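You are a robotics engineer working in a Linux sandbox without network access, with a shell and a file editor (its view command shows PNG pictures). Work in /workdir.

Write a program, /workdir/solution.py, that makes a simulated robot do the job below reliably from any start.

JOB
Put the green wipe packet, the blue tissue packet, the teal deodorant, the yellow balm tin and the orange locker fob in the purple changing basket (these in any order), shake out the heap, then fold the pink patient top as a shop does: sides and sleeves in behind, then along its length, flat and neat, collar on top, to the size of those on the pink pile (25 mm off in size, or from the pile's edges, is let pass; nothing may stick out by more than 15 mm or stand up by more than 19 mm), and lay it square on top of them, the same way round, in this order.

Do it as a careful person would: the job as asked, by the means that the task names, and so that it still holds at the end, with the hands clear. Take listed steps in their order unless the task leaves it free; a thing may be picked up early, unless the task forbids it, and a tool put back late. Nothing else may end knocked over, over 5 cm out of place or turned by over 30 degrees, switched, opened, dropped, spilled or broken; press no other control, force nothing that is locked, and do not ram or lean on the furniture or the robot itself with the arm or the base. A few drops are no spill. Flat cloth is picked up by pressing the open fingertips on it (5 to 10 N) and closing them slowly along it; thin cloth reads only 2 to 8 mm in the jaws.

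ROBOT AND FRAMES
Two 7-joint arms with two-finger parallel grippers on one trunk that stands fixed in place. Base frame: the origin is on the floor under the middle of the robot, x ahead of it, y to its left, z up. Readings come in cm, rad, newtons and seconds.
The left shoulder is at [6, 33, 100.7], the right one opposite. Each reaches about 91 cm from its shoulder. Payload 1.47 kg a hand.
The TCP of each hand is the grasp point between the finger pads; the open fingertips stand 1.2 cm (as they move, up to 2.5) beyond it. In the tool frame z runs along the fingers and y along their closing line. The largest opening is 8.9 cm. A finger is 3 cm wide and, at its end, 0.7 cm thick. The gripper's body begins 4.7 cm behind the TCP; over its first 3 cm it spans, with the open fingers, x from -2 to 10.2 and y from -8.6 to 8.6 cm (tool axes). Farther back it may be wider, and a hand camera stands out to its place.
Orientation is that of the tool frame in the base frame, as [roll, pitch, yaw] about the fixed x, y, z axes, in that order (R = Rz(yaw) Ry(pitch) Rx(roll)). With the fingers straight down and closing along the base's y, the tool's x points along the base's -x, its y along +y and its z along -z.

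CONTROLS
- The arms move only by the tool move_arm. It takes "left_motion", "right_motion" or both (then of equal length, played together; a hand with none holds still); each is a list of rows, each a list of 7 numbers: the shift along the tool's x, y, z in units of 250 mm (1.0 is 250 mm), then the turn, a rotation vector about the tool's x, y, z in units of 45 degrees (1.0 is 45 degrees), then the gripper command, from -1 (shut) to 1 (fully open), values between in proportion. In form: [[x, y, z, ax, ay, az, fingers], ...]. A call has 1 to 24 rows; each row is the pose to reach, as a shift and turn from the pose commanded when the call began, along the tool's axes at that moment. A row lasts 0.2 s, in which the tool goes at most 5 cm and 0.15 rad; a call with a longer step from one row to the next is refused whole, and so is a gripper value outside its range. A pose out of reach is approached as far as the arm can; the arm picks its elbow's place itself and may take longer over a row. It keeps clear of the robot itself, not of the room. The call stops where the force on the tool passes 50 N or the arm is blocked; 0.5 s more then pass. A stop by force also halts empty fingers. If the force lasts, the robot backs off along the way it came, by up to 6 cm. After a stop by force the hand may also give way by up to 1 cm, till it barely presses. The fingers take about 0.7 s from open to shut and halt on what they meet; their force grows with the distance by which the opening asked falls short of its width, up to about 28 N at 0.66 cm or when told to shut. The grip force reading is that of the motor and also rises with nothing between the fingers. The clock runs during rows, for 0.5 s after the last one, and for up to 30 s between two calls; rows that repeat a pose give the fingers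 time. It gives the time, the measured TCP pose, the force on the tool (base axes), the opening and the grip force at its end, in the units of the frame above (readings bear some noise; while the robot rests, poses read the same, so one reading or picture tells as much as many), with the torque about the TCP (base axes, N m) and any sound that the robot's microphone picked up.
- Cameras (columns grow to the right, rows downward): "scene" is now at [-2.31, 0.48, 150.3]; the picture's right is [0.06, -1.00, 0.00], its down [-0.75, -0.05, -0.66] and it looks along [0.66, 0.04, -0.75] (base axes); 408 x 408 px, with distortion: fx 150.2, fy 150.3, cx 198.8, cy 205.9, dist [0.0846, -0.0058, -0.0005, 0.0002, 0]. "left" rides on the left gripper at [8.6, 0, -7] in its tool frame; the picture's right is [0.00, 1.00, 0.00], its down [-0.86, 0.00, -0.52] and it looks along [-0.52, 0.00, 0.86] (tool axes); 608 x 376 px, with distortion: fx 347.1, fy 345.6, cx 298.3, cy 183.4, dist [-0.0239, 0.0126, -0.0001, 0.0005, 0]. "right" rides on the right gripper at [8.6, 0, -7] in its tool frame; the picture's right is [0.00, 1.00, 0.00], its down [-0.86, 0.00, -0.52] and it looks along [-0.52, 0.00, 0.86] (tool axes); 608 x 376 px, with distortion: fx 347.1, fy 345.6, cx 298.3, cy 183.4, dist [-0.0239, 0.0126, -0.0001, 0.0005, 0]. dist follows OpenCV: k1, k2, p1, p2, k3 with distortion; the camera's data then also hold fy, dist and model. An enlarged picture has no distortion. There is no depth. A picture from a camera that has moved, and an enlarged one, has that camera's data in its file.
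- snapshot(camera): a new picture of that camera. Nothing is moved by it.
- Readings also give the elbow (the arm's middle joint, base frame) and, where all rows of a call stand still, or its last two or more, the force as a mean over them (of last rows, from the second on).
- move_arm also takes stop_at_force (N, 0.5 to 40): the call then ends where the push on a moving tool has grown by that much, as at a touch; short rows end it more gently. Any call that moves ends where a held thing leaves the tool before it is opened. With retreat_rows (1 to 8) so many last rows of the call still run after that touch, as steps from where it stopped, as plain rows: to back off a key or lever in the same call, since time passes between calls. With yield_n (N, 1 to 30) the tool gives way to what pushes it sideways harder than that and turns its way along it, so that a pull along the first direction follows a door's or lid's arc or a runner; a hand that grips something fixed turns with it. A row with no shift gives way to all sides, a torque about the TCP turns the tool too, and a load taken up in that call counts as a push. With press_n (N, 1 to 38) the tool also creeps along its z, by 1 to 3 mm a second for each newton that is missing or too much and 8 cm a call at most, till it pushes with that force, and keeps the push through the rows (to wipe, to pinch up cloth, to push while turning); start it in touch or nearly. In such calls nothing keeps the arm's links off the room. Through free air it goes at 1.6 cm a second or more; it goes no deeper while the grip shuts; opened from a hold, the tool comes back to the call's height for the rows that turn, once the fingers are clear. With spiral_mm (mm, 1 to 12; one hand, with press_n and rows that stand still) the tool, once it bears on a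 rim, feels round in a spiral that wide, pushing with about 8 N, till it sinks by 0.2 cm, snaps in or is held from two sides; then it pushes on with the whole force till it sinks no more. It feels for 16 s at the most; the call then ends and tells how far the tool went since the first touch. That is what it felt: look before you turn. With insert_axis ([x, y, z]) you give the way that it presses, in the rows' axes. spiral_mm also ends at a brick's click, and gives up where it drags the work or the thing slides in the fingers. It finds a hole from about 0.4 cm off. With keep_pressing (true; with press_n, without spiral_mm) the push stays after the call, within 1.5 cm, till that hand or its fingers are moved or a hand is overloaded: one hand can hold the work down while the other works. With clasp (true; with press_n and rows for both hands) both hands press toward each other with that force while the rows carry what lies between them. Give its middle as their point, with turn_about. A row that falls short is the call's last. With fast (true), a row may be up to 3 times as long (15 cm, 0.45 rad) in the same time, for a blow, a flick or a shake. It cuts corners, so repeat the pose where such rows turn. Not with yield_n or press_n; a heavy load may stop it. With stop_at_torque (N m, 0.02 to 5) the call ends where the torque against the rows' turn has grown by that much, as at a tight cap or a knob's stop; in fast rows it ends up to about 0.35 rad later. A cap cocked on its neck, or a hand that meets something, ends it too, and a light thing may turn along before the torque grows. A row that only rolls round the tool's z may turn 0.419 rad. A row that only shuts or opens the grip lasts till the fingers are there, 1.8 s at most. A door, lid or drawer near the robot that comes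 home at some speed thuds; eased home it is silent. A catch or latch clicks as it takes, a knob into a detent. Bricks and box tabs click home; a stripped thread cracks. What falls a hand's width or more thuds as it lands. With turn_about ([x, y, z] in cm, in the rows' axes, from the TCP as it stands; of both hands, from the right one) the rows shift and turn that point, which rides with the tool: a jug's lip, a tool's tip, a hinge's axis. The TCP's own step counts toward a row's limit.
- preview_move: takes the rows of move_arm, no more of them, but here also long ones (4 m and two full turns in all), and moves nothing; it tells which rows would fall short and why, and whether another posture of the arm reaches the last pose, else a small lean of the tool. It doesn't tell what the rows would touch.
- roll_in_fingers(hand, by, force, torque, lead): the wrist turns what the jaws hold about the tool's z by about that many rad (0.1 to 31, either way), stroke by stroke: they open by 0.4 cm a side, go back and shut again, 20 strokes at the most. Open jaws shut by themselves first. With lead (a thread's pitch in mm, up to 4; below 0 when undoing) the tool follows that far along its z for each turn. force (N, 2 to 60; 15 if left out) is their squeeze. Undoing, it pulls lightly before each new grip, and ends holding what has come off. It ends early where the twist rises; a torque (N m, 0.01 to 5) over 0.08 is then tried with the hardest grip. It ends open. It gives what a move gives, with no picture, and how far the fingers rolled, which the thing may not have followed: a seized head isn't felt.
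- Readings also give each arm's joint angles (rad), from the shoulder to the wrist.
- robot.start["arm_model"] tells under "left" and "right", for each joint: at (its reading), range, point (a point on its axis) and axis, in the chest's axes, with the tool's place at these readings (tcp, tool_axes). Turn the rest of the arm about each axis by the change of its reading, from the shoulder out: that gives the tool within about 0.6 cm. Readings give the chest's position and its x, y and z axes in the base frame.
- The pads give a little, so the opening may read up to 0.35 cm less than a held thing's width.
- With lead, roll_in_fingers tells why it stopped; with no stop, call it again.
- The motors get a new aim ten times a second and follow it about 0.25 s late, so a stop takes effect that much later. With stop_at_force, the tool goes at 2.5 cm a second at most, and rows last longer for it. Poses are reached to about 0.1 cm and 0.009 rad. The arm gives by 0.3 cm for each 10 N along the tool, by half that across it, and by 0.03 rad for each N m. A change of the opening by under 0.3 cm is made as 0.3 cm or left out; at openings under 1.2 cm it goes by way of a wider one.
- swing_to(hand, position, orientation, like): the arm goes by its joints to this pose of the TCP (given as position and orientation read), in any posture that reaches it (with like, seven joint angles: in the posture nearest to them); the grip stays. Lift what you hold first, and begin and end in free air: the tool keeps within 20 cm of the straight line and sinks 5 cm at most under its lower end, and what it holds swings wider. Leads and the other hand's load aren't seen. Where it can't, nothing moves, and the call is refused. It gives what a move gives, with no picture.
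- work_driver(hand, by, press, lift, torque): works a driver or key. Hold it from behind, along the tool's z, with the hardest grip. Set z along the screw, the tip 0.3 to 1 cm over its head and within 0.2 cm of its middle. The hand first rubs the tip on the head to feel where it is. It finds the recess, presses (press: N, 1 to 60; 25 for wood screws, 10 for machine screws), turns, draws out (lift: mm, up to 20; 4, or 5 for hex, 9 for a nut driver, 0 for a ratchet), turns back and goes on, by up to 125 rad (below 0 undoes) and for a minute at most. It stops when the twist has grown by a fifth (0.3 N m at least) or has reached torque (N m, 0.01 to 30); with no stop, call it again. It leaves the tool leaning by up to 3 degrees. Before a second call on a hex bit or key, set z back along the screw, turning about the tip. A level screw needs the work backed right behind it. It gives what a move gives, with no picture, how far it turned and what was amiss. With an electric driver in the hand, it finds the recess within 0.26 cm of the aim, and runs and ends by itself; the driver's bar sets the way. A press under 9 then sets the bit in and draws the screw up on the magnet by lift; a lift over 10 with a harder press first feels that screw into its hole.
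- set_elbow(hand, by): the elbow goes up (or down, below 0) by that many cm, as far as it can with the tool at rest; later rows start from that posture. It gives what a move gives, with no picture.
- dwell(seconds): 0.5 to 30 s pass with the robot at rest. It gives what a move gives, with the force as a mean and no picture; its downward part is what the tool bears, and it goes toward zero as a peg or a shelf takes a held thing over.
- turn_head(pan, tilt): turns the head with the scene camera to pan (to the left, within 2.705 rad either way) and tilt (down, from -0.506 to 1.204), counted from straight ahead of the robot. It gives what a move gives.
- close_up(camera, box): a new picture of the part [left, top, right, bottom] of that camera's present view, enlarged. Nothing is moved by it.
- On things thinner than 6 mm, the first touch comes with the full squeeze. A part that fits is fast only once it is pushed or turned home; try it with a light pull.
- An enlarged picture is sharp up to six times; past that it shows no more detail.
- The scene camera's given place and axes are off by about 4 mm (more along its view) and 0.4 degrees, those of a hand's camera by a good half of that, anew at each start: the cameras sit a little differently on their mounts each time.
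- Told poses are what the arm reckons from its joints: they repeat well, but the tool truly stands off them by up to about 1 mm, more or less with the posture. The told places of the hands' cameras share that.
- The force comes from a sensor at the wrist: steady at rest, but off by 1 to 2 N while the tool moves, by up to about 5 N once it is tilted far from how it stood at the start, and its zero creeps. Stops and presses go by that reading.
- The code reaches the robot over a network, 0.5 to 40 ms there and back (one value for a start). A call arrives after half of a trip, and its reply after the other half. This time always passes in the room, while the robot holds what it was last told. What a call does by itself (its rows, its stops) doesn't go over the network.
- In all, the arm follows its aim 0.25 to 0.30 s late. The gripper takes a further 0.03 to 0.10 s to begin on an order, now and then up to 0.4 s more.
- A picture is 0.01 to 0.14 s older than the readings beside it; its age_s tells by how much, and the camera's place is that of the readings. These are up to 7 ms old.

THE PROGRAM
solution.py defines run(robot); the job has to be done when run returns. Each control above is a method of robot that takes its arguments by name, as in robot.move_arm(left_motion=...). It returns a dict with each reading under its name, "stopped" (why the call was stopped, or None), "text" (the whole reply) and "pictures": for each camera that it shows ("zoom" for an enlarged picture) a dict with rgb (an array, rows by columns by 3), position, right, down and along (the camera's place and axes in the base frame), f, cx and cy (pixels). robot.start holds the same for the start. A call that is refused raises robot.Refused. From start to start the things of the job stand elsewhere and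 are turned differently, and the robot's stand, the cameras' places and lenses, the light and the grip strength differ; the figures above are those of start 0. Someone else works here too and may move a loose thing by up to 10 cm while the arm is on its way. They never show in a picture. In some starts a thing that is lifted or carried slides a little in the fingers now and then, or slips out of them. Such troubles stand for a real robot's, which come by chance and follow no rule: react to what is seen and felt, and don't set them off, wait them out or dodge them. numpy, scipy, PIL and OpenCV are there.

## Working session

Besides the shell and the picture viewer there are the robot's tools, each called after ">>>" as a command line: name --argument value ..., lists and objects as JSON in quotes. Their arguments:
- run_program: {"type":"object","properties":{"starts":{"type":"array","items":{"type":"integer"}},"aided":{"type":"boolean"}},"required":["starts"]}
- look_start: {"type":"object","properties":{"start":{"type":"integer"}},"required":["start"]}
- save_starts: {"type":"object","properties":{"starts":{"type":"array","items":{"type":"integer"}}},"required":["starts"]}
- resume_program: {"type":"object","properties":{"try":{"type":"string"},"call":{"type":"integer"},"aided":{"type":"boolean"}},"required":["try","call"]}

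Start 0 reads:
time: 0.0
left_position: [35.95, 29.17, 108.92]
left_orientation: [-3.142, -0.002, -3.14]
left_contact_force: [0.0, 0.0, 0.0]
left_ft_torque: [0.0, 0.0, 0.0]
left_opening: 8.88
left_grasp_force: 0.1
left_joint angles: [1.108, -0.806, -0.613, 2.197, -0.428, 1.644, -2.517]
left_elbow: [0.59, 50.6, 124.09]
right_position: [38.8, -5.29, 111.33]
right_orientation: [-3.141, 0.0, 3.142]
right_contact_force: [0.0, 0.0, 0.0]
right_ft_torque: [0.0, 0.0, 0.0]
right_opening: 8.88
right_grasp_force: 0.1
right_joint angles: [0.609, -0.155, 0.084, 1.791, 0.012, 1.506, -2.452]
right_elbow: [6.3, -32.3, 130.52]
chest position: [0.01, 0.02, 100.69]
chest axes: [[1.0, 0.0, 0.0], [0.0, 1.0, 0.0], [0.0, 0.0, 1.0]]
head pan, tilt: [0.061, 0.848]
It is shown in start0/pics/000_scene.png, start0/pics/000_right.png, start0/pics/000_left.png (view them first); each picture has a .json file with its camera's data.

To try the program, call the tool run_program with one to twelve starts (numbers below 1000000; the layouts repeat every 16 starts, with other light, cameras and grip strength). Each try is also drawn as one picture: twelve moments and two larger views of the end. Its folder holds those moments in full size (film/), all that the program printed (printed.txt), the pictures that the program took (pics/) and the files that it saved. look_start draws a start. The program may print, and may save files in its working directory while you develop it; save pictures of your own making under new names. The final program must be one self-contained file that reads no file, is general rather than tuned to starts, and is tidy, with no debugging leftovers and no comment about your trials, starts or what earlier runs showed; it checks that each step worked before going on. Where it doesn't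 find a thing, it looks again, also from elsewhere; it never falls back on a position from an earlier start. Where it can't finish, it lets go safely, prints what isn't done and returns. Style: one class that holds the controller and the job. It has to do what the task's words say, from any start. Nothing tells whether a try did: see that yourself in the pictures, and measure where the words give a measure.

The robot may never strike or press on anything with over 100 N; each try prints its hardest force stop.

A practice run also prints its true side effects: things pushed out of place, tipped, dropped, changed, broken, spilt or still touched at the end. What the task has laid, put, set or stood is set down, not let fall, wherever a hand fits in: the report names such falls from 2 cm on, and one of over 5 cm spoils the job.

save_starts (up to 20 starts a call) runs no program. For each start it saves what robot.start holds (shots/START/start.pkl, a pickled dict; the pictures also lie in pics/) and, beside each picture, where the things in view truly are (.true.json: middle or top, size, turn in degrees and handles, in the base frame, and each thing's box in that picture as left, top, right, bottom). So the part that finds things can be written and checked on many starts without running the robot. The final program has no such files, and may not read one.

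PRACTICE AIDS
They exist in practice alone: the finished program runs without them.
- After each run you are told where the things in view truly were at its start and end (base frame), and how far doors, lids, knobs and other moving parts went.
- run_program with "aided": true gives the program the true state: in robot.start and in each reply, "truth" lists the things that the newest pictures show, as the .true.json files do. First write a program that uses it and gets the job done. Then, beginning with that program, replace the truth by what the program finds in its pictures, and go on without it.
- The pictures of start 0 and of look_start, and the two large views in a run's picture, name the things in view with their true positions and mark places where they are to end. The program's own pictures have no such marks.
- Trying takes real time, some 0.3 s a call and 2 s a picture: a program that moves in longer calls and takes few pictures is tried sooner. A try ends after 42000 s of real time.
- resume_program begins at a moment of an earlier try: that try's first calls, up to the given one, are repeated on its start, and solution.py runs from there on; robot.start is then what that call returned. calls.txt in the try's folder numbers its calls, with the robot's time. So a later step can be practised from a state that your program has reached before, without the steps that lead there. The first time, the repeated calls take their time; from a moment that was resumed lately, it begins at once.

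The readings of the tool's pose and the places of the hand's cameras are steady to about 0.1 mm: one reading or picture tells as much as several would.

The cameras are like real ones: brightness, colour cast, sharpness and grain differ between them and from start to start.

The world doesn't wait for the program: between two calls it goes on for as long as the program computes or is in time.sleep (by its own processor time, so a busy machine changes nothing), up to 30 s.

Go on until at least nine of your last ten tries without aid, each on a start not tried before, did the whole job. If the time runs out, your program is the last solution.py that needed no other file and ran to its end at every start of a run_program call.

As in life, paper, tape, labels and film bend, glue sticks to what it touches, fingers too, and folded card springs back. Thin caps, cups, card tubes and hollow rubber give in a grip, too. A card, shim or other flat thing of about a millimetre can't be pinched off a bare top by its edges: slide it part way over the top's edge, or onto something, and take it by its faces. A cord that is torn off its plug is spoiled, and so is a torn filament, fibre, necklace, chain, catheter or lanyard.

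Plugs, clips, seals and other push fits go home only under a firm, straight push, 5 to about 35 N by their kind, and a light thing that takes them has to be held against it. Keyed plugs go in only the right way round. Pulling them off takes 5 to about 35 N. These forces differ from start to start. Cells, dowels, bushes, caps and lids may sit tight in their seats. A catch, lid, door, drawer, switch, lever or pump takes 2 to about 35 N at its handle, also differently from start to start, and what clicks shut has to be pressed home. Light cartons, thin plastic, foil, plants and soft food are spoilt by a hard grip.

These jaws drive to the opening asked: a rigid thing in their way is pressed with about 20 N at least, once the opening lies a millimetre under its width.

```bash
cd /workdir; ls -laR . | head -50; cat start0/pics/*.json; nproc; free -g; python3 -c "import sys; print(sys.version)"; pip list 2>/dev/null | head -80
```

```text
.:
total 16
drwxr-xr-x  4 agent agent 4096 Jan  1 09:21 .
drwxr-xr-x 22 root  root  4096 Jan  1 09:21 ..
drwxr-xr-x  2 agent agent 4096 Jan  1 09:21 pics
drwxr-xr-x  3 agent agent 4096 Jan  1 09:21 start0

./pics:
total 8
drwxr-xr-x 2 agent agent 4096 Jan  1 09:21 .
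drwxr-xr-x 4 agent agent 4096 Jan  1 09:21 ..

./start0:
total 12
drwxr-xr-x 3 agent agent 4096 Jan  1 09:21 .
drwxr-xr-x 4 agent agent 4096 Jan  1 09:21 ..
drwxr-xr-x 2 agent agent 4096 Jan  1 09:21 pics

./start0/pics:
total 852
drwxr-xr-x 2 agent agent   4096 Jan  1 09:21 .
drwxr-xr-x 3 agent agent   4096 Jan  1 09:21 ..
-rw-r--r-- 1 agent agent    268 Jan  1  1970 000_left.json
-rw-r--r-- 1 agent agent 319049 Jan  1  1970 000_left.png
-rw-r--r-- 1 agent agent    272 Jan  1  1970 000_right.json
-rw-r--r-- 1 agent agent 299183 Jan  1  1970 000_right.png
-rw-r--r-- 1 agent agent    273 Jan  1  1970 000_scene.json
-rw-r--r-- 1 agent agent 227188 Jan  1  1970 000_scene.png
{"position": [27.37, 29.23, 115.93], "right": [-0.003, 1.0, 0.0002], "down": [0.8566, 0.0025, 0.516], "along": [0.516, 0.0018, -0.8566], "f": 347.1, "cx": 298.3, "cy": 183.4, "fy": 345.6, "dist": [-0.0239, 0.0126, -0.0001, 0.0005, 0], "model": "radial", "age_s": 0.05}{"position": [30.28, -5.27, 118.32], "right": [-0.0016, 1.0, 0.0003], "down": [0.8557, 0.0012, 0.5174], "along": [0.5174, 0.0011, -0.8557], "f": 347.1, "cx": 298.3, "cy": 183.4, "fy": 345.6, "dist": [-0.0239, 0.0126, -0.0001, 0.0005, 0], "model": "radial", "age_s": 0.048}{"position": [-2.31, 0.48, 150.3], "right": [0.0611, -0.9981, 0.0], "down": [-0.7489, -0.0459, -0.6611], "along": [0.6599, 0.0404, -0.7503], "f": 150.2, "cx": 198.8, "cy": 205.9, "fy": 150.3, "dist": [0.0846, -0.0058, -0.0005, 0.0002, 0], "model": "radial", "age_s": 0.032}2
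               total        used        free      shared  buff/cache   available
Mem:               3           0           3           0           0           3
Swap:              0           0           0
3.13.15 (main, Aug  5 2026, 12:25:43) [GCC 15.3.0]
```

View /workdir/start0/pics/000_scene.png

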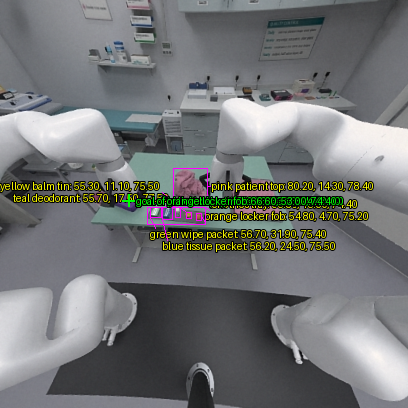

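View /workdir/start0/pics/000_right.png

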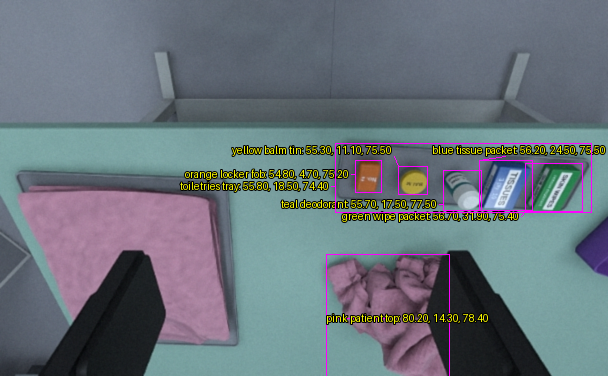

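View /workdir/start0/pics/000_left.png

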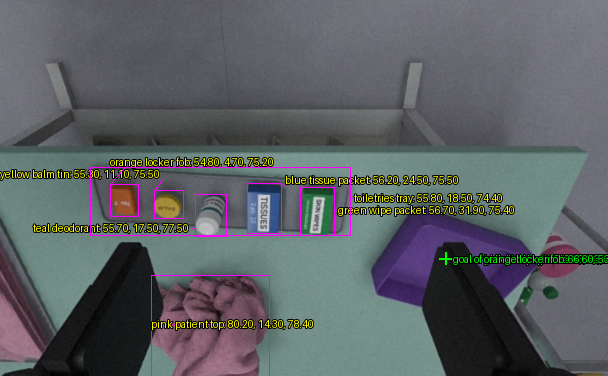

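>>> save_starts --starts '[0,1,2,3,4,5,6,7,8,9,10,11,12,13,14,15]'

```text
shots/0: start.pkl, pics/000_scene.true.json, pics/000_right.true.json, pics/000_left.true.json
shots/1: start.pkl, pics/000_scene.true.json, pics/000_right.true.json, pics/000_left.true.json
shots/2: start.pkl, pics/000_scene.true.json, pics/000_right.true.json, pics/000_left.true.json
shots/3: start.pkl, pics/000_scene.true.json, pics/000_right.true.json, pics/000_left.true.json
shots/4: start.pkl, pics/000_scene.true.json, pics/000_right.true.json, pics/000_left.true.json
shots/5: start.pkl, pics/000_scene.true.json, pics/000_right.true.json, pics/000_left.true.json
shots/6: start.pkl, pics/000_scene.true.json, pics/000_right.true.json, pics/000_left.true.json
shots/7: start.pkl, pics/000_scene.true.json, pics/000_right.true.json, pics/000_left.true.json
shots/8: start.pkl, pics/000_scene.true.json, pics/000_right.true.json, pics/000_left.true.json
shots/9: start.pkl, pics/000_scene.true.json, pics/000_right.true.json, pics/000_left.true.json
shots/10: start.pkl, pics/000_scene.true.json, pics/000_right.true.json, pics/000_left.true.json
shots/11: start.pkl, pics/000_scene.true.json, pics/000_right.true.json, pics/000_left.true.json
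shots/12: start.pkl, pics/000_scene.true.json, pics/000_right.true.json, pics/000_left.true.json
shots/13: start.pkl, pics/000_scene.true.json, pics/000_right.true.json, pics/000_left.true.json
shots/14: start.pkl, pics/000_scene.true.json, pics/000_right.true.json, pics/000_left.true.json
shots/15: start.pkl, pics/000_scene.true.json, pics/000_right.true.json, pics/000_left.true.json
```

>>> look_start --start 1

```text
time: 0.0
left_position: [38.94, 36.54, 108.01]
left_orientation: [-3.142, 0.002, -3.14]
left_contact_force: [0.0, 0.0, 0.0]
left_ft_torque: [0.0, 0.0, 0.0]
left_opening: 8.89
left_grasp_force: 0.1
left_joint angles: [1.239, -0.942, -0.803, 2.131, -0.632, 1.737, -2.566]
left_elbow: [2.6, 54.61, 120.91]
right_position: [39.14, 1.41, 112.46]
right_orientation: [3.141, 0.0, 3.141]
right_contact_force: [0.0, 0.0, 0.0]
right_ft_torque: [0.0, 0.0, 0.0]
right_opening: 8.89
right_grasp_force: 0.0
right_joint angles: [0.747, 0.019, 0.059, 1.566, -0.002, 1.557, -2.337]
right_elbow: [10.01, -28.8, 129.89]
chest position: [-0.01, 0.01, 100.7]
chest axes: [[1.0, 0.0, 0.0], [0.0, 1.0, 0.0], [0.0, 0.0, 1.0]]
head pan, tilt: [0.18, 0.827]
pictures: runs/002_start1/pics/000_scene.png, runs/002_start1/pics/000_right.png, runs/002_start1/pics/000_left.png
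```

```bash
cd /workdir; python3 -c "
import cv2, numpy as np
for name,rng in (('a',range(0,8)),('b',range(8,16))):
    rows=[]
    for i in rng:
        s=cv2.imread(f'shots/{i}/pics/000_scene.png')
        c=cv2.resize(s[120:280,80:330],None,fx=2,fy=2,interpolation=cv2.INTER_CUBIC)
        cv2.putText(c,str(i),(5,25),0,0.8,(0,0,255),2)
        rows.append(c)
    im=np.vstack([np.hstack(rows[j:j+3] if len(rows[j:j+3])==3 else rows[j:j+3]+[rows[0]*0]) for j in range(0,8,3)])
    cv2.imwrite(f'pics/ov_{name}.png',im)
"

```

```text
(no output)
```

View /workdir/pics/ov_a.png

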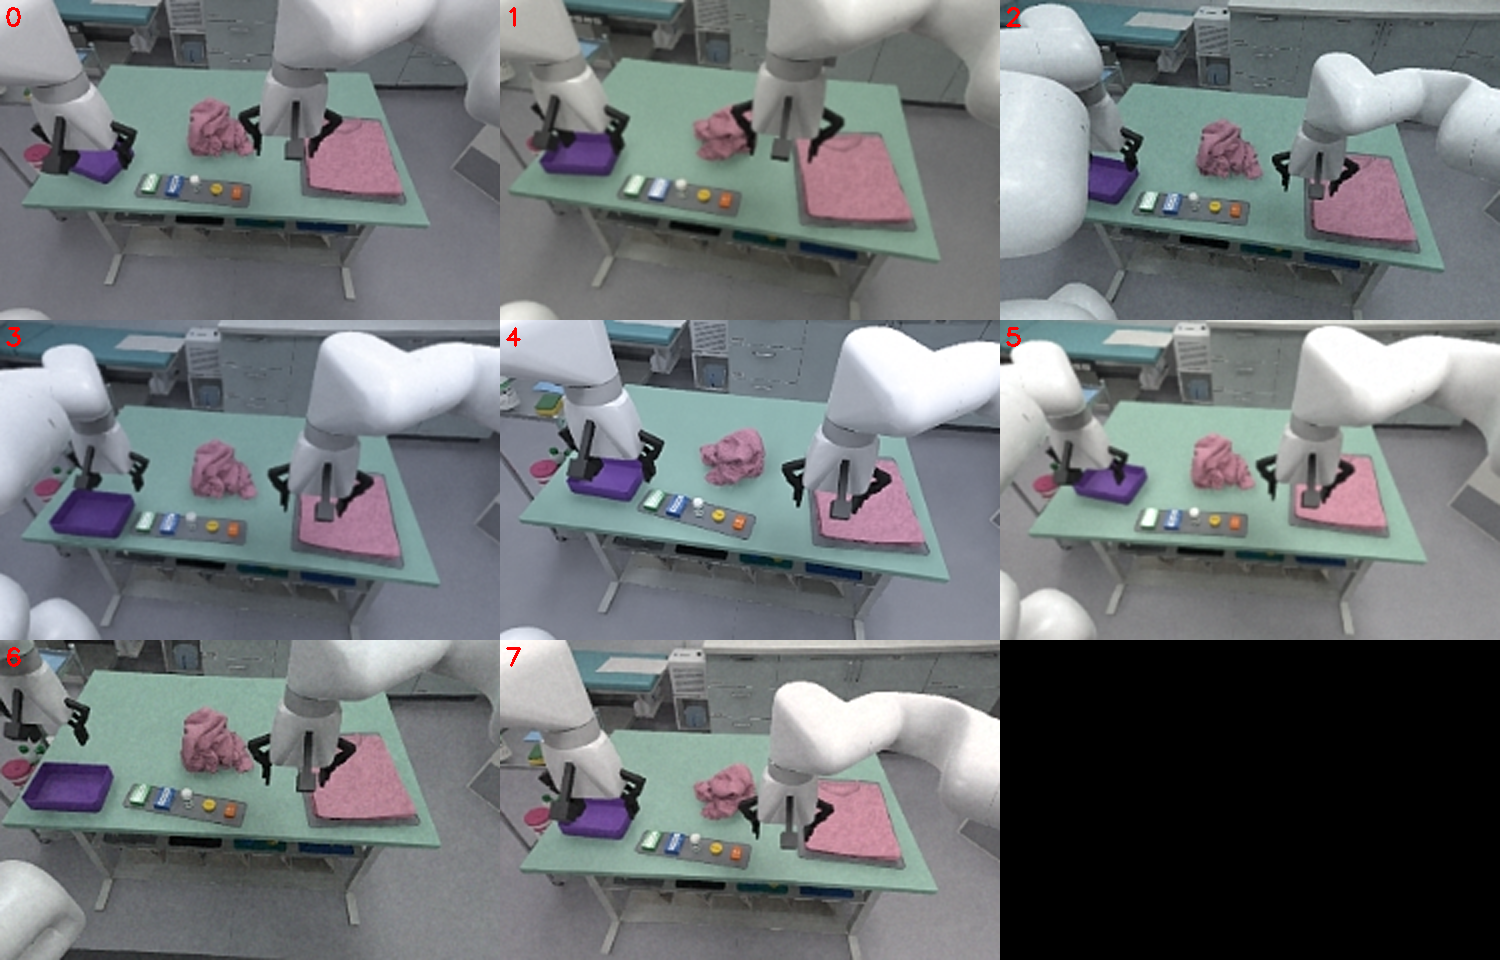

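View /workdir/pics/ov_b.png

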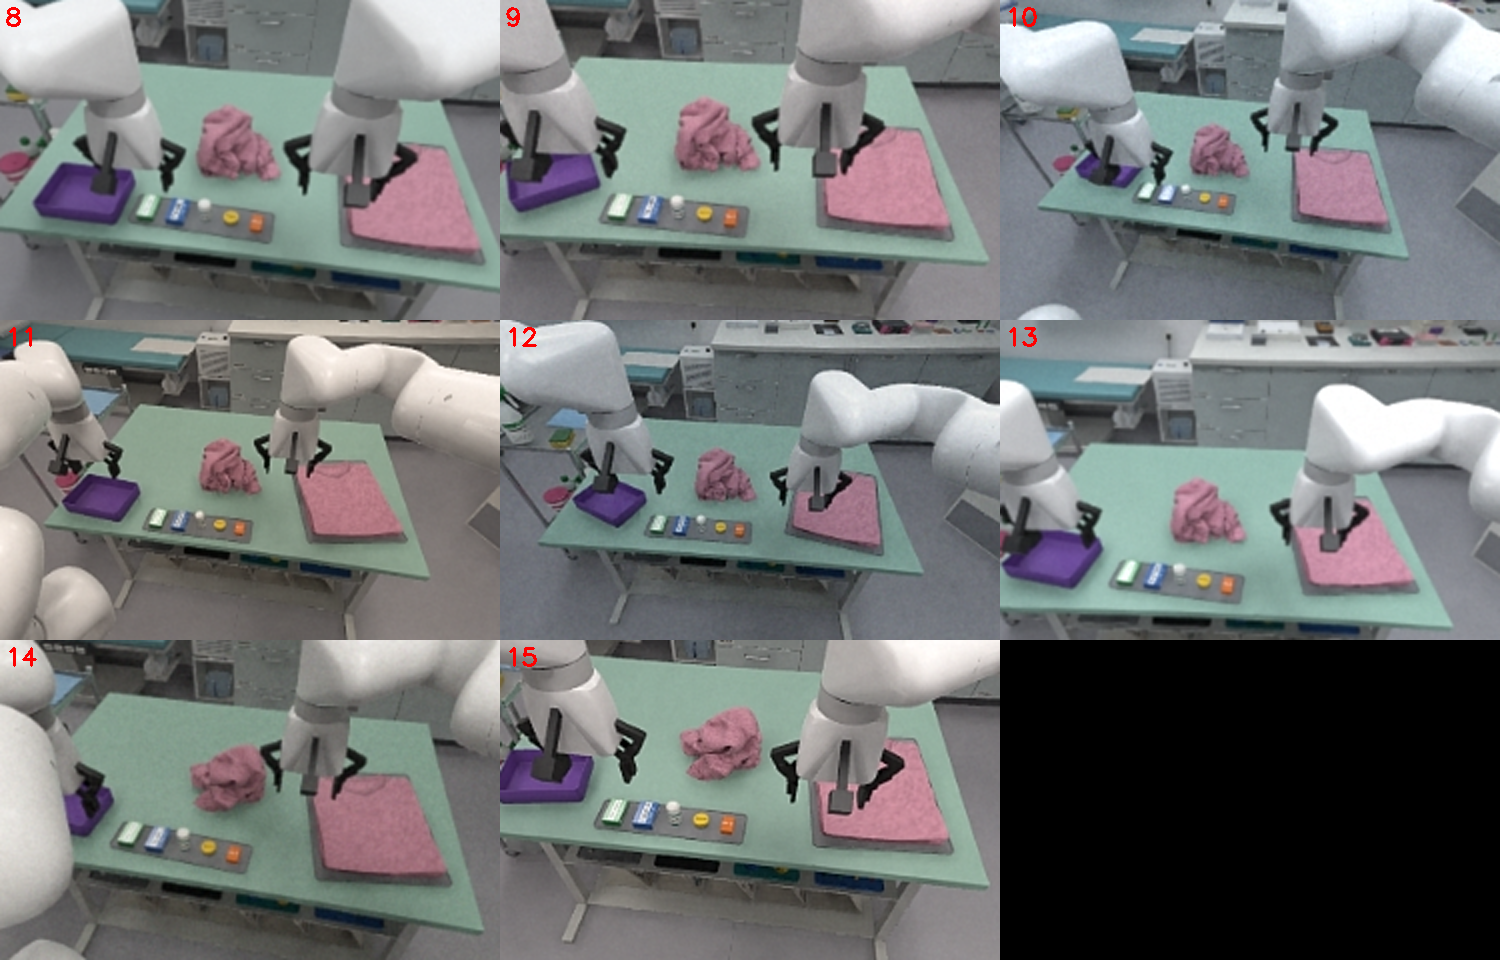

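```bash
cd /workdir; python3 -c "
import json,pickle
for i in range(16):
    T={}
    for c in ('scene','left','right'):
        for t in json.load(open(f'shots/{i}/pics/000_{c}.true.json'))['things']: T[t['name']]=t
    s=pickle.load(open(f'shots/{i}/start.pkl','rb'))
    print('---',i,s['left_position'],s['right_position'],s['head pan, tilt'], s['scene']['position'],s['scene']['f'],s['left']['f'])
    for n,t in T.items():
        t=dict(t); t.pop('box',None); t.pop('name'); t.pop('corners',None); t.pop('own_corners',None)
        print('  ',n,*t.values())
"

```

```text
Traceback (most recent call last):
  File "<string>", line 8, in <module>
    print('---',i,s['left_position'],s['right_position'],s['head pan, tilt'], s['scene']['position'],s['scene']['f'],s['left']['f'])
                                                                              ~^^^^^^^^^
KeyError: 'scene'
```

```bash
cd /workdir; python3 -c "
import json,pickle
for i in range(16):
    T={}
    for c in ('scene','left','right'):
        for t in json.load(open(f'shots/{i}/pics/000_{c}.true.json'))['things']: T[t['name']]=t
    s=pickle.load(open(f'shots/{i}/start.pkl','rb'))
    P=s['pictures']
    print('---',i,s['left_position'],s['right_position'],s['head pan, tilt'], P['scene']['position'],P['scene']['f'],P['left']['f'])
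    for n,t in T.items():
        if n in ('blue tissue packet','yellow balm tin','teal deodorant','orange locker fob', 'green wipe packet') and i>2: continue
        t=dict(t); t.pop('box',None); t.pop('name'); t.pop('corners',None); t.pop('own_corners',None)
        print('  ',n,*t.values())
"

```

```text
--- 0 [35.95, 29.17, 108.92] [38.8, -5.29, 111.33] [0.061, 0.848] [ -2.31   0.48 150.3 ] 150.2 347.1
   green wipe packet [56.7, 31.9, 75.4] [7.0, 4.2, 2.0] -4.0 0 [74.4, 76.4]
   cubicle basket [66.6, 53.0, 74.4] [19.4, 14.4] -111.0
   blue tissue packet [56.2, 24.5, 75.5] [7.0, 4.5, 2.2] -4.0 0 [74.4, 76.6]
   teal deodorant [55.7, 17.5, 77.5] [3.0, 3.0, 6.2] -94.0 0 [74.4, 80.6]
   yellow balm tin [55.3, 11.1, 75.5] [3.6, 3.6, 2.2] -94.0 0 [74.4, 76.6]
   orange locker fob [54.8, 4.7, 75.2] [3.0, 4.6, 1.6] -94.0 0 [74.4, 76.0]
   pink patient top [80.2, 14.3, 78.4] 88.4 0.12 [91.1, 11.1, 74.5]
   toiletries tray [55.8, 18.5, 74.4] [36.0, 9.2, 0.8] -94.0 0 [74.0, 74.8]
--- 1 [38.94, 36.54, 108.01] [39.14, 1.41, 112.46] [0.18, 0.827] [ -2.31   1.44 150.48] 164.1 347.1
   green wipe packet [55.1, 42.6, 75.4] [7.0, 4.2, 2.0] 0.0 0 [74.4, 76.4]
   cubicle basket [64.2, 63.2, 74.4] [19.4, 14.4] -84.0
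   blue tissue packet [55.1, 35.1, 75.5] [7.0, 4.5, 2.2] 0.0 0 [74.4, 76.6]
   teal deodorant [55.0, 28.1, 77.5] [3.0, 3.0, 6.2] -90.0 0 [74.4, 80.6]
   yellow balm tin [55.0, 21.7, 75.5] [3.6, 3.6, 2.2] -90.0 0 [74.4, 76.6]
   orange locker fob [54.9, 15.3, 75.2] [3.0, 4.6, 1.6] -90.0 0 [74.4, 76.0]
   pink patient top [81.8, 19.8, 78.4] 88.4 0.12 [70.9, 22.9, 74.5]
   toiletries tray [55.0, 29.1, 74.4] [36.0, 9.2, 0.8] -90.0 0 [74.0, 74.8]
--- 2 [40.4, 34.91, 107.47] [45.77, -6.78, 101.56] [0.161, 0.778] [ -2.06   1.32 150.87] 154.6 347.1
   green wipe packet [55.7, 38.7, 75.4] [7.0, 4.2, 2.0] 2.0 0 [74.4, 76.4]
   cubicle basket [62.0, 57.6, 74.4] [19.4, 14.4] -96.0
   blue tissue packet [56.0, 31.2, 75.5] [7.0, 4.5, 2.2] 2.0 0 [74.4, 76.6]
   teal deodorant [56.3, 24.2, 77.5] [3.0, 3.0, 6.2] -88.0 0 [74.4, 80.6]
   yellow balm tin [56.6, 17.8, 75.5] [3.6, 3.6, 2.2] -88.0 0 [74.4, 76.6]
   orange locker fob [56.8, 11.4, 75.2] [3.0, 4.6, 1.6] -88.0 0 [74.4, 76.0]
   pink patient top [80.2, 19.3, 78.4] 88.4 0.12 [91.1, 16.1, 74.5]
   toiletries tray [56.3, 25.2, 74.4] [36.0, 9.2, 0.8] -88.0 0 [74.0, 74.8]
   folded pink top [70.9, -25.2, 75.4] [28.6, 37.2, 2.0] -90.0 0 [74.4, 76.4]
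   linen tray [71.1, -25.1, 74.4] [31.0, 40.0, 0.8] -89.0 0 [74.0, 74.8]
   purple changing basket [62.0, 57.6, 76.5] [20.0, 15.0, 5.0] -96.0 0 [74.0, 79.0]
--- 3 [45.94, 34.99, 102.83] [38.51, -7.1, 109.02] [0.131, 0.778] [ -2.02   1.08 150.86] 153.7 347.1
   cubicle basket [57.5, 54.8, 74.4] [19.4, 14.4] -90.0
   pink patient top [80.2, 19.3, 78.4] 88.4 0.12 [91.1, 16.1, 74.5]
   toiletries tray [57.1, 24.6, 74.4] [36.0, 9.2, 0.8] -89.0 0 [74.0, 74.8]
   purple changing basket [57.5, 54.8, 76.5] [20.0, 15.0, 5.0] -90.0 0 [74.0, 79.0]
--- 4 [36.61, 28.24, 111.16] [38.28, -8.34, 107.79] [0.154, 0.824] [ -2.08   1.26 150.31] 162.8 347.1
   cubicle basket [66.9, 54.1, 74.4] [19.4, 14.4] -93.0
   pink patient top [81.8, 14.8, 78.4] 88.4 0.12 [70.9, 17.9, 74.5]
   toiletries tray [58.0, 23.4, 74.4] [36.0, 9.2, 0.8] -99.0 0 [74.0, 74.8]
--- 5 [45.75, 36.3, 102.77] [38.22, -8.37, 109.27] [0.084, 0.808] [ -2.12   0.67 150.64] 146.1 347.1
   cubicle basket [69.9, 50.6, 74.4] [19.4, 14.4] -100.0
   pink patient top [80.2, 14.3, 78.4] 88.4 0.12 [91.1, 11.1, 74.5]
   toiletries tray [55.4, 19.3, 74.4] [36.0, 9.2, 0.8] -89.0 0 [74.0, 74.8]
   purple changing basket [69.9, 50.6, 76.5] [20.0, 15.0, 5.0] -100.0 0 [74.0, 79.0]
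--- 6 [50.23, 41.11, 104.18] [38.5, -7.09, 107.63] [0.051, 0.902] [ -2.59   0.38 149.89] 163.3 347.1
   cubicle basket [60.1, 53.4, 74.4] [19.4, 14.4] -90.0
   pink patient top [80.2, 14.3, 78.4] 88.4 0.12 [91.1, 11.1, 74.5]
   purple changing basket [60.1, 53.4, 76.5] [20.0, 15.0, 5.0] -90.0 0 [74.0, 79.0]
   toiletries tray [57.3, 19.7, 74.4] [36.0, 9.2, 0.8] -99.0 0 [74.0, 74.8]
--- 7 [37.08, 27.7, 111.57] [38.86, -5.04, 105.41] [0.066, 0.785] [ -2.01   0.54 150.81] 152.9 347.1
   cubicle basket [67.9, 52.1, 74.4] [19.4, 14.4] -94.0
   pink patient top [81.8, 9.8, 78.4] 88.4 0.12 [70.9, 12.9, 74.5]
   toiletries tray [57.6, 19.1, 74.4] [36.0, 9.2, 0.8] -97.0 0 [74.0, 74.8]
--- 8 [39.87, 23.49, 105.03] [38.32, -8.07, 109.51] [0.134, 0.784] [ -2.04   1.09 150.83] 192.7 347.1
   cubicle basket [59.0, 48.3, 74.4] [19.4, 14.4] -91.0
   pink patient top [80.2, 14.3, 78.4] 88.4 0.12 [91.1, 11.1, 74.5]
   toiletries tray [56.7, 18.3, 74.4] [36.0, 9.2, 0.8] -92.0 0 [74.0, 74.8]
   purple changing basket [59.0, 48.3, 76.5] [20.0, 15.0, 5.0] -91.0 0 [74.0, 79.0]
--- 9 [37.42, 27.26, 109.45] [38.58, -6.95, 111.28] [0.07, 0.803] [ -2.08   0.57 150.67] 193.6 347.1
   cubicle basket [64.9, 53.2, 74.4] [19.4, 14.4] -61.0
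   pink patient top [80.2, 14.3, 78.4] 88.4 0.12 [91.1, 11.1, 74.5]
   toiletries tray [55.5, 20.2, 74.4] [36.0, 9.2, 0.8] -94.0 0 [74.0, 74.8]
--- 10 [35.88, 29.27, 109.03] [46.22, -1.62, 112.3] [0.148, 0.775] [ -2.03   1.23 150.91] 140.4 347.1
   cubicle basket [68.2, 61.7, 74.4] [19.4, 14.4] -99.0
   pink patient top [80.2, 24.3, 78.4] 88.4 0.12 [91.1, 21.1, 74.5]
   toiletries tray [58.5, 30.6, 74.4] [36.0, 9.2, 0.8] -90.0 0 [74.0, 74.8]
--- 11 [46.19, 44.38, 103.18] [51.77, -2.32, 105.38] [0.159, 0.792] [ -2.12   1.29 150.76] 144.6 347.1
   cubicle basket [60.2, 58.8, 74.4] [19.4, 14.4] -96.0
   pink patient top [80.2, 19.3, 78.4] 88.4 0.12 [91.1, 16.1, 74.5]
   purple changing basket [60.2, 58.8, 76.5] [20.0, 15.0, 5.0] -96.0 0 [74.0, 79.0]
   toiletries tray [54.8, 23.6, 74.4] [36.0, 9.2, 0.8] -90.0 0 [74.0, 74.8]
   folded pink top [75.6, -23.9, 75.4] [28.6, 37.2, 2.0] -81.0 0 [74.4, 76.4]
   linen tray [75.8, -23.8, 74.4] [31.0, 40.0, 0.8] -79.0 0 [74.0, 74.8]
--- 12 [39.03, 24.92, 111.37] [44.95, -11.09, 104.17] [0.087, 0.773] [ -1.96   0.72 150.91] 141.3 347.1
   cubicle basket [65.9, 52.0, 74.4] [19.4, 14.4] -114.0
   pink patient top [80.2, 14.3, 78.4] 88.4 0.12 [91.1, 11.1, 74.5]
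   toiletries tray [57.2, 18.6, 74.4] [36.0, 9.2, 0.8] -90.0 0 [74.0, 74.8]
   folded pink top [73.9, -28.8, 77.3] [28.6, 37.2, 2.0] -100.0 0 [76.4, 78.3]
--- 13 [42.12, 33.5, 105.51] [44.5, -12.76, 105.64] [0.045, 0.67] [ -1.5    0.39 151.8 ] 172.2 347.1
   cubicle basket [62.3, 52.8, 74.4] [19.4, 14.4] -101.0
   pink patient top [80.2, 14.3, 78.4] 88.4 0.12 [91.1, 11.1, 74.5]
   toiletries tray [56.7, 18.0, 74.4] [36.0, 9.2, 0.8] -96.0 0 [74.0, 74.8]
   purple changing basket [62.3, 52.8, 76.5] [20.0, 15.0, 5.0] -101.0 0 [74.0, 79.0]
   folded pink top [74.4, -29.1, 77.3] [28.6, 37.2, 2.0] -84.0 0 [76.4, 78.3]
--- 14 [37.35, 38.14, 106.71] [50.9, -0.42, 105.22] [0.19, 0.789] [ -2.14   1.55 150.79] 192.0 347.1
   cubicle basket [63.6, 62.0, 74.4] [19.4, 14.4] -95.0
   pink patient top [81.8, 19.8, 78.4] 88.4 0.12 [70.9, 22.9, 74.5]
   toiletries tray [57.2, 28.1, 74.4] [36.0, 9.2, 0.8] -93.0 0 [74.0, 74.8]
   folded pink top [75.1, -18.7, 75.4] [28.6, 37.2, 2.0] -83.0 0 [74.4, 76.4]
   linen tray [75.3, -18.6, 74.4] [31.0, 40.0, 0.8] -82.0 0 [74.0, 74.8]
--- 15 [37.72, 26.86, 108.52] [38.49, -7.16, 106.92] [0.133, 0.862] [ -2.43   1.04 150.2 ] 200.6 347.1
   cubicle basket [64.9, 58.5, 74.4] [19.4, 14.4] -81.0
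   pink patient top [81.8, 14.8, 78.4] 88.4 0.12 [70.9, 17.9, 74.5]
   toiletries tray [56.0, 24.4, 74.4] [36.0, 9.2, 0.8] -91.0 0 [74.0, 74.8]
```

```bash
mkdir -p /workdir/dev; cd /workdir; cat > solution.py <<'EOF'
import time, pickle
import numpy as np
from scipy.spatial.transform import Rotation as Rot

def pose(r, h):
    return np.array(r[h+'_position'], float), Rot.from_euler('xyz', r[h+'_orientation']).as_matrix()

def down(yaw=0.0, lean=0.0):
    R0 = np.diag([-1.0, 1.0, -1.0])
    return Rot.from_euler('z', yaw).as_matrix() @ Rot.from_euler('y', -lean).as_matrix() @ R0

class C:
    def __init__(s, robot):
        s.robot = robot; s.r = robot.start; s.g = {'left': 1.0, 'right': 1.0}
    def go(s, **t):
        while True:
            n = 1
            for h, (p, R) in t.items():
                p0, R0 = pose(s.r, h)
                n = max(n, int(np.ceil(np.linalg.norm(np.array(p)-p0)/4.8)), int(np.ceil(Rot.from_matrix(R0.T@R).magnitude()/0.14)))
            m = min(n, 24); kw = {}
            for h, (p, R) in t.items():
                p0, R0 = pose(s.r, h)
                d = R0.T@(np.array(p)-p0)/25; w = Rot.from_matrix(R0.T@R).as_rotvec()/(np.pi/4)
                kw[h+'_motion'] = [[*(d*k/n), *(w*k/n), s.g[h]] for k in range(1, m+1)]
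            t0 = time.time()
            s.r = s.robot.move_arm(**kw)
            print('move', m, 'rows', round(time.time()-t0, 1), 's', s.r['time'], s.r['stopped'], list(s.r['pictures']), s.r['left_position'], s.r['right_position'])
            if m == n or s.r['stopped']: return

def run(robot):
    c = C(robot)
    out = []
    def snap(cam):
        t0 = time.time(); r = robot.snapshot(camera=cam); print('snap', round(time.time()-t0, 1), r['time']); out.append(r); return r
    c.go(left=([55, 45, 120], down(0, 0.5)), right=([75, -25, 115], down(0, 0.5)))
    print(c.r['text'])
    out.append(c.r)
    snap('left'); r = snap('right'); print(r['text']); print(r.get('truth'))
    c.go(left=([45, 65, 105], down(0, 0.0)), right=([45, -60, 105], down(0, 0.0)))
    r = snap('scene'); print(r.get('truth'))
    t0 = time.time()
    r = robot.close_up(camera='scene', box=[120, 140, 290, 240]); out.append(r); print(r['text'], time.time()-t0)
    print({k: (v if k != 'rgb' else v.shape) for k, v in r['pictures']['zoom'].items()})
    r = robot.close_up(camera='scene', box=[160, 150, 228, 218]); out.append(r)
    print({k: (v if k != 'rgb' else v.shape) for k, v in r['pictures']['zoom'].items()})
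    r = robot.close_up(camera='scene', box=[215, 160, 283, 228]); out.append(r)
    c.go(left=([72, 15, 115], down(0, 0.7)))
    r = snap('left')
    r = robot.close_up(camera='left', box=[200, 50, 400, 250]); out.append(r)
    print({k: (v if k != 'rgb' else v.shape) for k, v in r['pictures']['zoom'].items()})
    pickle.dump(out, open('survey.pkl', 'wb'))
EOF
```

```text
(no output)
```

>>> run_program --starts '[0]' --aided true

```text
start 0: the program crashed; ended at 3 s after 2 calls; force stops 0; side effects: none; picture: runs/003_start0/film.png
truly, at the start (base frame, cm): green wipe packet middle [56.7, 31.9, 75.4], turned -4.0 degrees; cubicle basket top [66.6, 53.0, 74.4], turned -111.0 degrees; blue tissue packet middle [56.2, 24.5, 75.5], turned -4.0 degrees; teal deodorant middle [55.7, 17.5, 77.5], turned -94.0 degrees; yellow balm tin middle [55.3, 11.1, 75.5], turned -94.0 degrees; orange locker fob middle [54.8, 4.7, 75.2], turned -94.0 degrees; pink patient top middle [80.2, 14.3, 78.4], its own corners (two of the hem, then the upper outer ends) [[70.8, 13.4, 74.4], [81.2, 16.1, 74.2], [72.1, 1.7, 75.2], [73.3, 20.2, 74.1]], the middle of its top edge [91.1, 11.1, 74.5], 12% lying open; toiletries tray middle [55.8, 18.5, 74.4], turned -94.0 degrees
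truly, at the end (base frame, cm): green wipe packet middle [56.7, 31.9, 75.4], turned -4.0 degrees; cubicle basket top [66.6, 53.0, 74.4], turned -111.0 degrees; blue tissue packet middle [56.2, 24.5, 75.5], turned -4.0 degrees; teal deodorant middle [55.7, 17.5, 77.5], turned -94.0 degrees; yellow balm tin middle [55.3, 11.1, 75.5], turned -94.0 degrees; orange locker fob middle [54.8, 4.7, 75.2], turned -94.0 degrees; pink patient top middle [80.2, 14.3, 78.4], its own corners (two of the hem, then the upper outer ends) [[70.8, 13.4, 74.4], [81.2, 16.1, 74.2], [72.1, 1.7, 75.2], [73.3, 20.2, 74.1]], the middle of its top edge [91.1, 11.1, 74.5], 12% lying open; folded pink top middle [74.2, -31.4, 77.3], turned -91.0 degrees; folded pink top middle [74.8, -32.0, 75.4], turned -94.0 degrees; linen tray middle [75.0, -31.9, 74.4], turned -93.0 degrees
move 9 rows 1.8 s 2.6 None [] [55.02, 45.05, 120.02] [75.04, -25.02, 114.9]
time: 2.6
left_position: [55.02, 45.05, 120.02]
left_orientation: [3.14, 0.502, 3.138]
left_contact_force: [-0.2, 0.1, -0.1]
left_ft_torque: [0.01, -0.03, -0.01]
left_opening: 8.88
left_grasp_force: 0.0
left_joint angles: [1.23, -0.719, -0.981, 1.773, -0.719, 1.293, -2.892]
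left_elbow: [4.39, 50.61, 124.7]
right_position: [75.04, -25.02, 114.9]
right_orientation: [3.14, 0.501, -3.141]
right_contact_force: [0.7, -0.1, -0.9]
right_ft_torque: [0.02, 0.03, 0.0]
right_opening: 8.88
right_grasp_force: 0.1
right_joint angles: [0.234, 0.424, -0.147, 1.152, 0.005, 1.072, -3.026]
right_elbow: [22.51, -29.81, 125.32]
left joints allow a turn about the tool's z of: [0.349, -6.283]
right joints allow a turn about the tool's z of: [6.283, 0.0]
chest position: [0.02, 0.02, 100.69]
chest axes: [[1.0, 0.0, -0.0001], [0.0, 1.0, 0.0], [0.0001, 0.0, 1.0]]
head pan, tilt: [0.061, 0.848]
Traceback (most recent call last):
  File "solution.py", line 39, in run
    snap('left'); r = snap('right'); print(r['text']); print(r.get('truth'))
    ~~~~^^^^^^^^
  File "solution.py", line 35, in snap
    t0 = time.time(); r = robot.snapshot(camera=cam); print('snap', round(time.time()-t0, 1), r['time']); out.append(r); return r
                                                                                              ~^^^^^^^^
KeyError: 'time'
```

```bash
cd /workdir; sed -i "s/round(time.time()-t0, 1), r\['time'\]); out/round(time.time()-t0, 1), list(r)); out/" solution.py; ls -R runs/003_start0; cat runs/003_start0/calls.txt
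```

```text
runs/003_start0:
calls.txt
film
film.png
pics
printed.txt
solution.py

runs/003_start0/film:
00_0s.png
01_0s.png
02_0s.png
03_0s.png
04_0s.png
05_0s.png
06_3s.png
07_3s.png
08_3s.png
09_3s.png
10_3s.png
11_3s.png

runs/003_start0/pics:
000_left.json
000_left.png
000_right.json
000_right.png
000_scene.json
000_scene.png
002_left.json
002_left.png
1 2.6 s move_arm
2 2.6 s snapshot
```

>>> run_program --starts '[0]' --aided true

```text
start 0: the program ran to its end; ended at 9 s after 11 calls; force stops 0; side effects: none; picture: runs/004_start0/film.png
truly, at the start (base frame, cm): green wipe packet middle [56.7, 31.9, 75.4], turned -4.0 degrees; cubicle basket top [66.6, 53.0, 74.4], turned -111.0 degrees; blue tissue packet middle [56.2, 24.5, 75.5], turned -4.0 degrees; teal deodorant middle [55.7, 17.5, 77.5], turned -94.0 degrees; yellow balm tin middle [55.3, 11.1, 75.5], turned -94.0 degrees; orange locker fob middle [54.8, 4.7, 75.2], turned -94.0 degrees; pink patient top middle [80.2, 14.3, 78.4], its own corners (two of the hem, then the upper outer ends) [[70.8, 13.4, 74.4], [81.2, 16.1, 74.2], [72.1, 1.7, 75.2], [73.3, 20.2, 74.1]], the middle of its top edge [91.1, 11.1, 74.5], 12% lying open; toiletries tray middle [55.8, 18.5, 74.4], turned -94.0 degrees
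truly, at the end (base frame, cm): green wipe packet middle [56.7, 31.9, 75.4], turned -4.0 degrees; cubicle basket top [66.6, 53.0, 74.4], turned -111.0 degrees; blue tissue packet middle [56.2, 24.5, 75.5], turned -4.0 degrees; teal deodorant middle [55.7, 17.5, 77.5], turned -94.0 degrees; yellow balm tin middle [55.3, 11.1, 75.5], turned -94.0 degrees; orange locker fob middle [54.8, 4.7, 75.2], turned -94.0 degrees; pink patient top middle [80.2, 14.3, 78.4], its own corners (two of the hem, then the upper outer ends) [[70.8, 13.4, 74.4], [81.2, 16.1, 74.2], [72.1, 1.7, 75.2], [73.3, 20.2, 74.1]], the middle of its top edge [91.1, 11.1, 74.5], 12% lying open; toiletries tray middle [55.8, 18.5, 74.4], turned -94.0 degrees
74.4, 76.4]}, {'name': 'linen tray', 'centre': [75.0, -31.9, 74.4], 'size': [31.0, 40.0, 0.8], 'yaw': -93.0, 'tilt': 0, 'foot_top_z': [74.0, 74.8]}]
move 10 rows 2.0 s 5.2 None [] [44.94, 65.05, 104.96] [45.01, -59.74, 104.95]
snap 0.5 ['stopped', 'text', 'taken', 'truth', 'pictures']
[{'name': 'green wipe packet', 'centre': [56.7, 31.9, 75.4], 'size': [7.0, 4.2, 2.0], 'yaw': -4.0, 'tilt': 0, 'foot_top_z': [74.4, 76.4]}, {'name': 'cubicle basket', 'top': [66.6, 53.0, 74.4], 'size': [19.4, 14.4], 'yaw': -111.0}, {'name': 'blue tissue packet', 'centre': [56.2, 24.5, 75.5], 'size': [7.0, 4.5, 2.2], 'yaw': -4.0, 'tilt': 0, 'foot_top_z': [74.4, 76.6]}, {'name': 'teal deodorant', 'centre': [55.7, 17.5, 77.5], 'size': [3.0, 3.0, 6.2], 'yaw': -94.0, 'tilt': 0, 'foot_top_z': [74.4, 80.6]}, {'name': 'yellow balm tin', 'centre': [55.3, 11.1, 75.5], 'size': [3.6, 3.6, 2.2], 'yaw': -94.0, 'tilt': 0, 'foot_top_z': [74.4, 76.6]}, {'name': 'orange locker fob', 'centre': [54.8, 4.7, 75.2], 'size': [3.0, 4.6, 1.6], 'yaw': -94.0, 'tilt': 0, 'foot_top_z': [74.4, 76.0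]}, {'name': 'pink patient top', 'centre': [80.2, 14.3, 78.4], 'corners': [[86.5, 21.8, 80.1], [71.1, 21.3, 74.3], [73.6, -0.3, 74.7], [91.1, 7.1, 75.0]], 'top_z': 88.4, 'own_corners': [[70.8, 13.4, 74.4], [81.2, 16.1, 74.2], [72.1, 1.7, 75.2], [73.3, 20.2, 74.1]], 'lies_open': 0.12, 'neck': [91.1, 11.1, 74.5]}, {'name': 'purple changing basket', 'centre': [66.6, 53.0, 76.5], 'size': [20.0, 15.0, 5.0], 'yaw': -111.0, 'tilt': 0, 'foot_top_z': [74.0, 79.0]}]
2.46 times; it has an f, cx and cy of its own 0.2996838092803955
{'position': array([ -2.3 ,   0.48, 150.3 ]), 'right': array([ 0.0609, -0.9981,  0.    ]), 'down': array([-0.7489, -0.0457, -0.6611]), 'along': array([ 0.6598,  0.0403, -0.7503]), 'f': 370.1, 'cx': 189.8, 'cy': 241.9, 'age_s': 0.044, 'rgb': (408, 408, 3)}
{'position': array([ -2.31,   0.47, 150.3 ]), 'right': array([ 6.090e-02, -9.981e-01, -1.000e-04]), 'down': array([-0.7489, -0.0457, -0.6611]), 'along': array([ 0.6599,  0.0404, -0.7503]), 'f': 905.7, 'cx': 232.3, 'cy': 333.9, 'age_s': 0.051, 'rgb': (408, 408, 3)}
move 13 rows 2.1 s 8.5 None [] [72.16, 15.13, 114.88] [44.96, -59.87, 104.91]
snap 0.5 ['stopped', 'text', 'taken', 'truth', 'pictures']
{'position': array([ 60.99,  15.02, 114.73]), 'right': array([-0.0037,  1.    , -0.0023]), 'down': array([0.3252, 0.0034, 0.9456]), 'along': array([ 0.9456,  0.0027, -0.3253]), 'f': 649.5, 'cx': 300.8, 'cy': 251.9, 'age_s': 0.054, 'rgb': (378, 608, 3)}
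```

```bash
cd /workdir; ls -R runs/004_start0 | tail -30; cat runs/004_start0/calls.txt
```

```text
06_5s.png
07_5s.png
08_5s.png
09_5s.png
10_9s.png
11_9s.png

runs/004_start0/pics:
000_left.json
000_left.png
000_right.json
000_right.png
000_scene.json
000_scene.png
002_left.json
002_left.png
003_right.json
003_right.png
006_scene.json
006_scene.png
007_zoom.json
007_zoom.png
008_zoom.json
008_zoom.png
009_zoom.json
009_zoom.png
011_left.json
011_left.png
012_zoom.json
012_zoom.png
1 2.5 s move_arm
2 2.6 s snapshot
3 2.6 s snapshot
4 5.2 s move_arm
5 5.2 s snapshot
6 5.3 s close_up
7 5.3 s close_up
8 5.3 s close_up
9 8.5 s move_arm
10 8.6 s snapshot
11 8.6 s close_up
```

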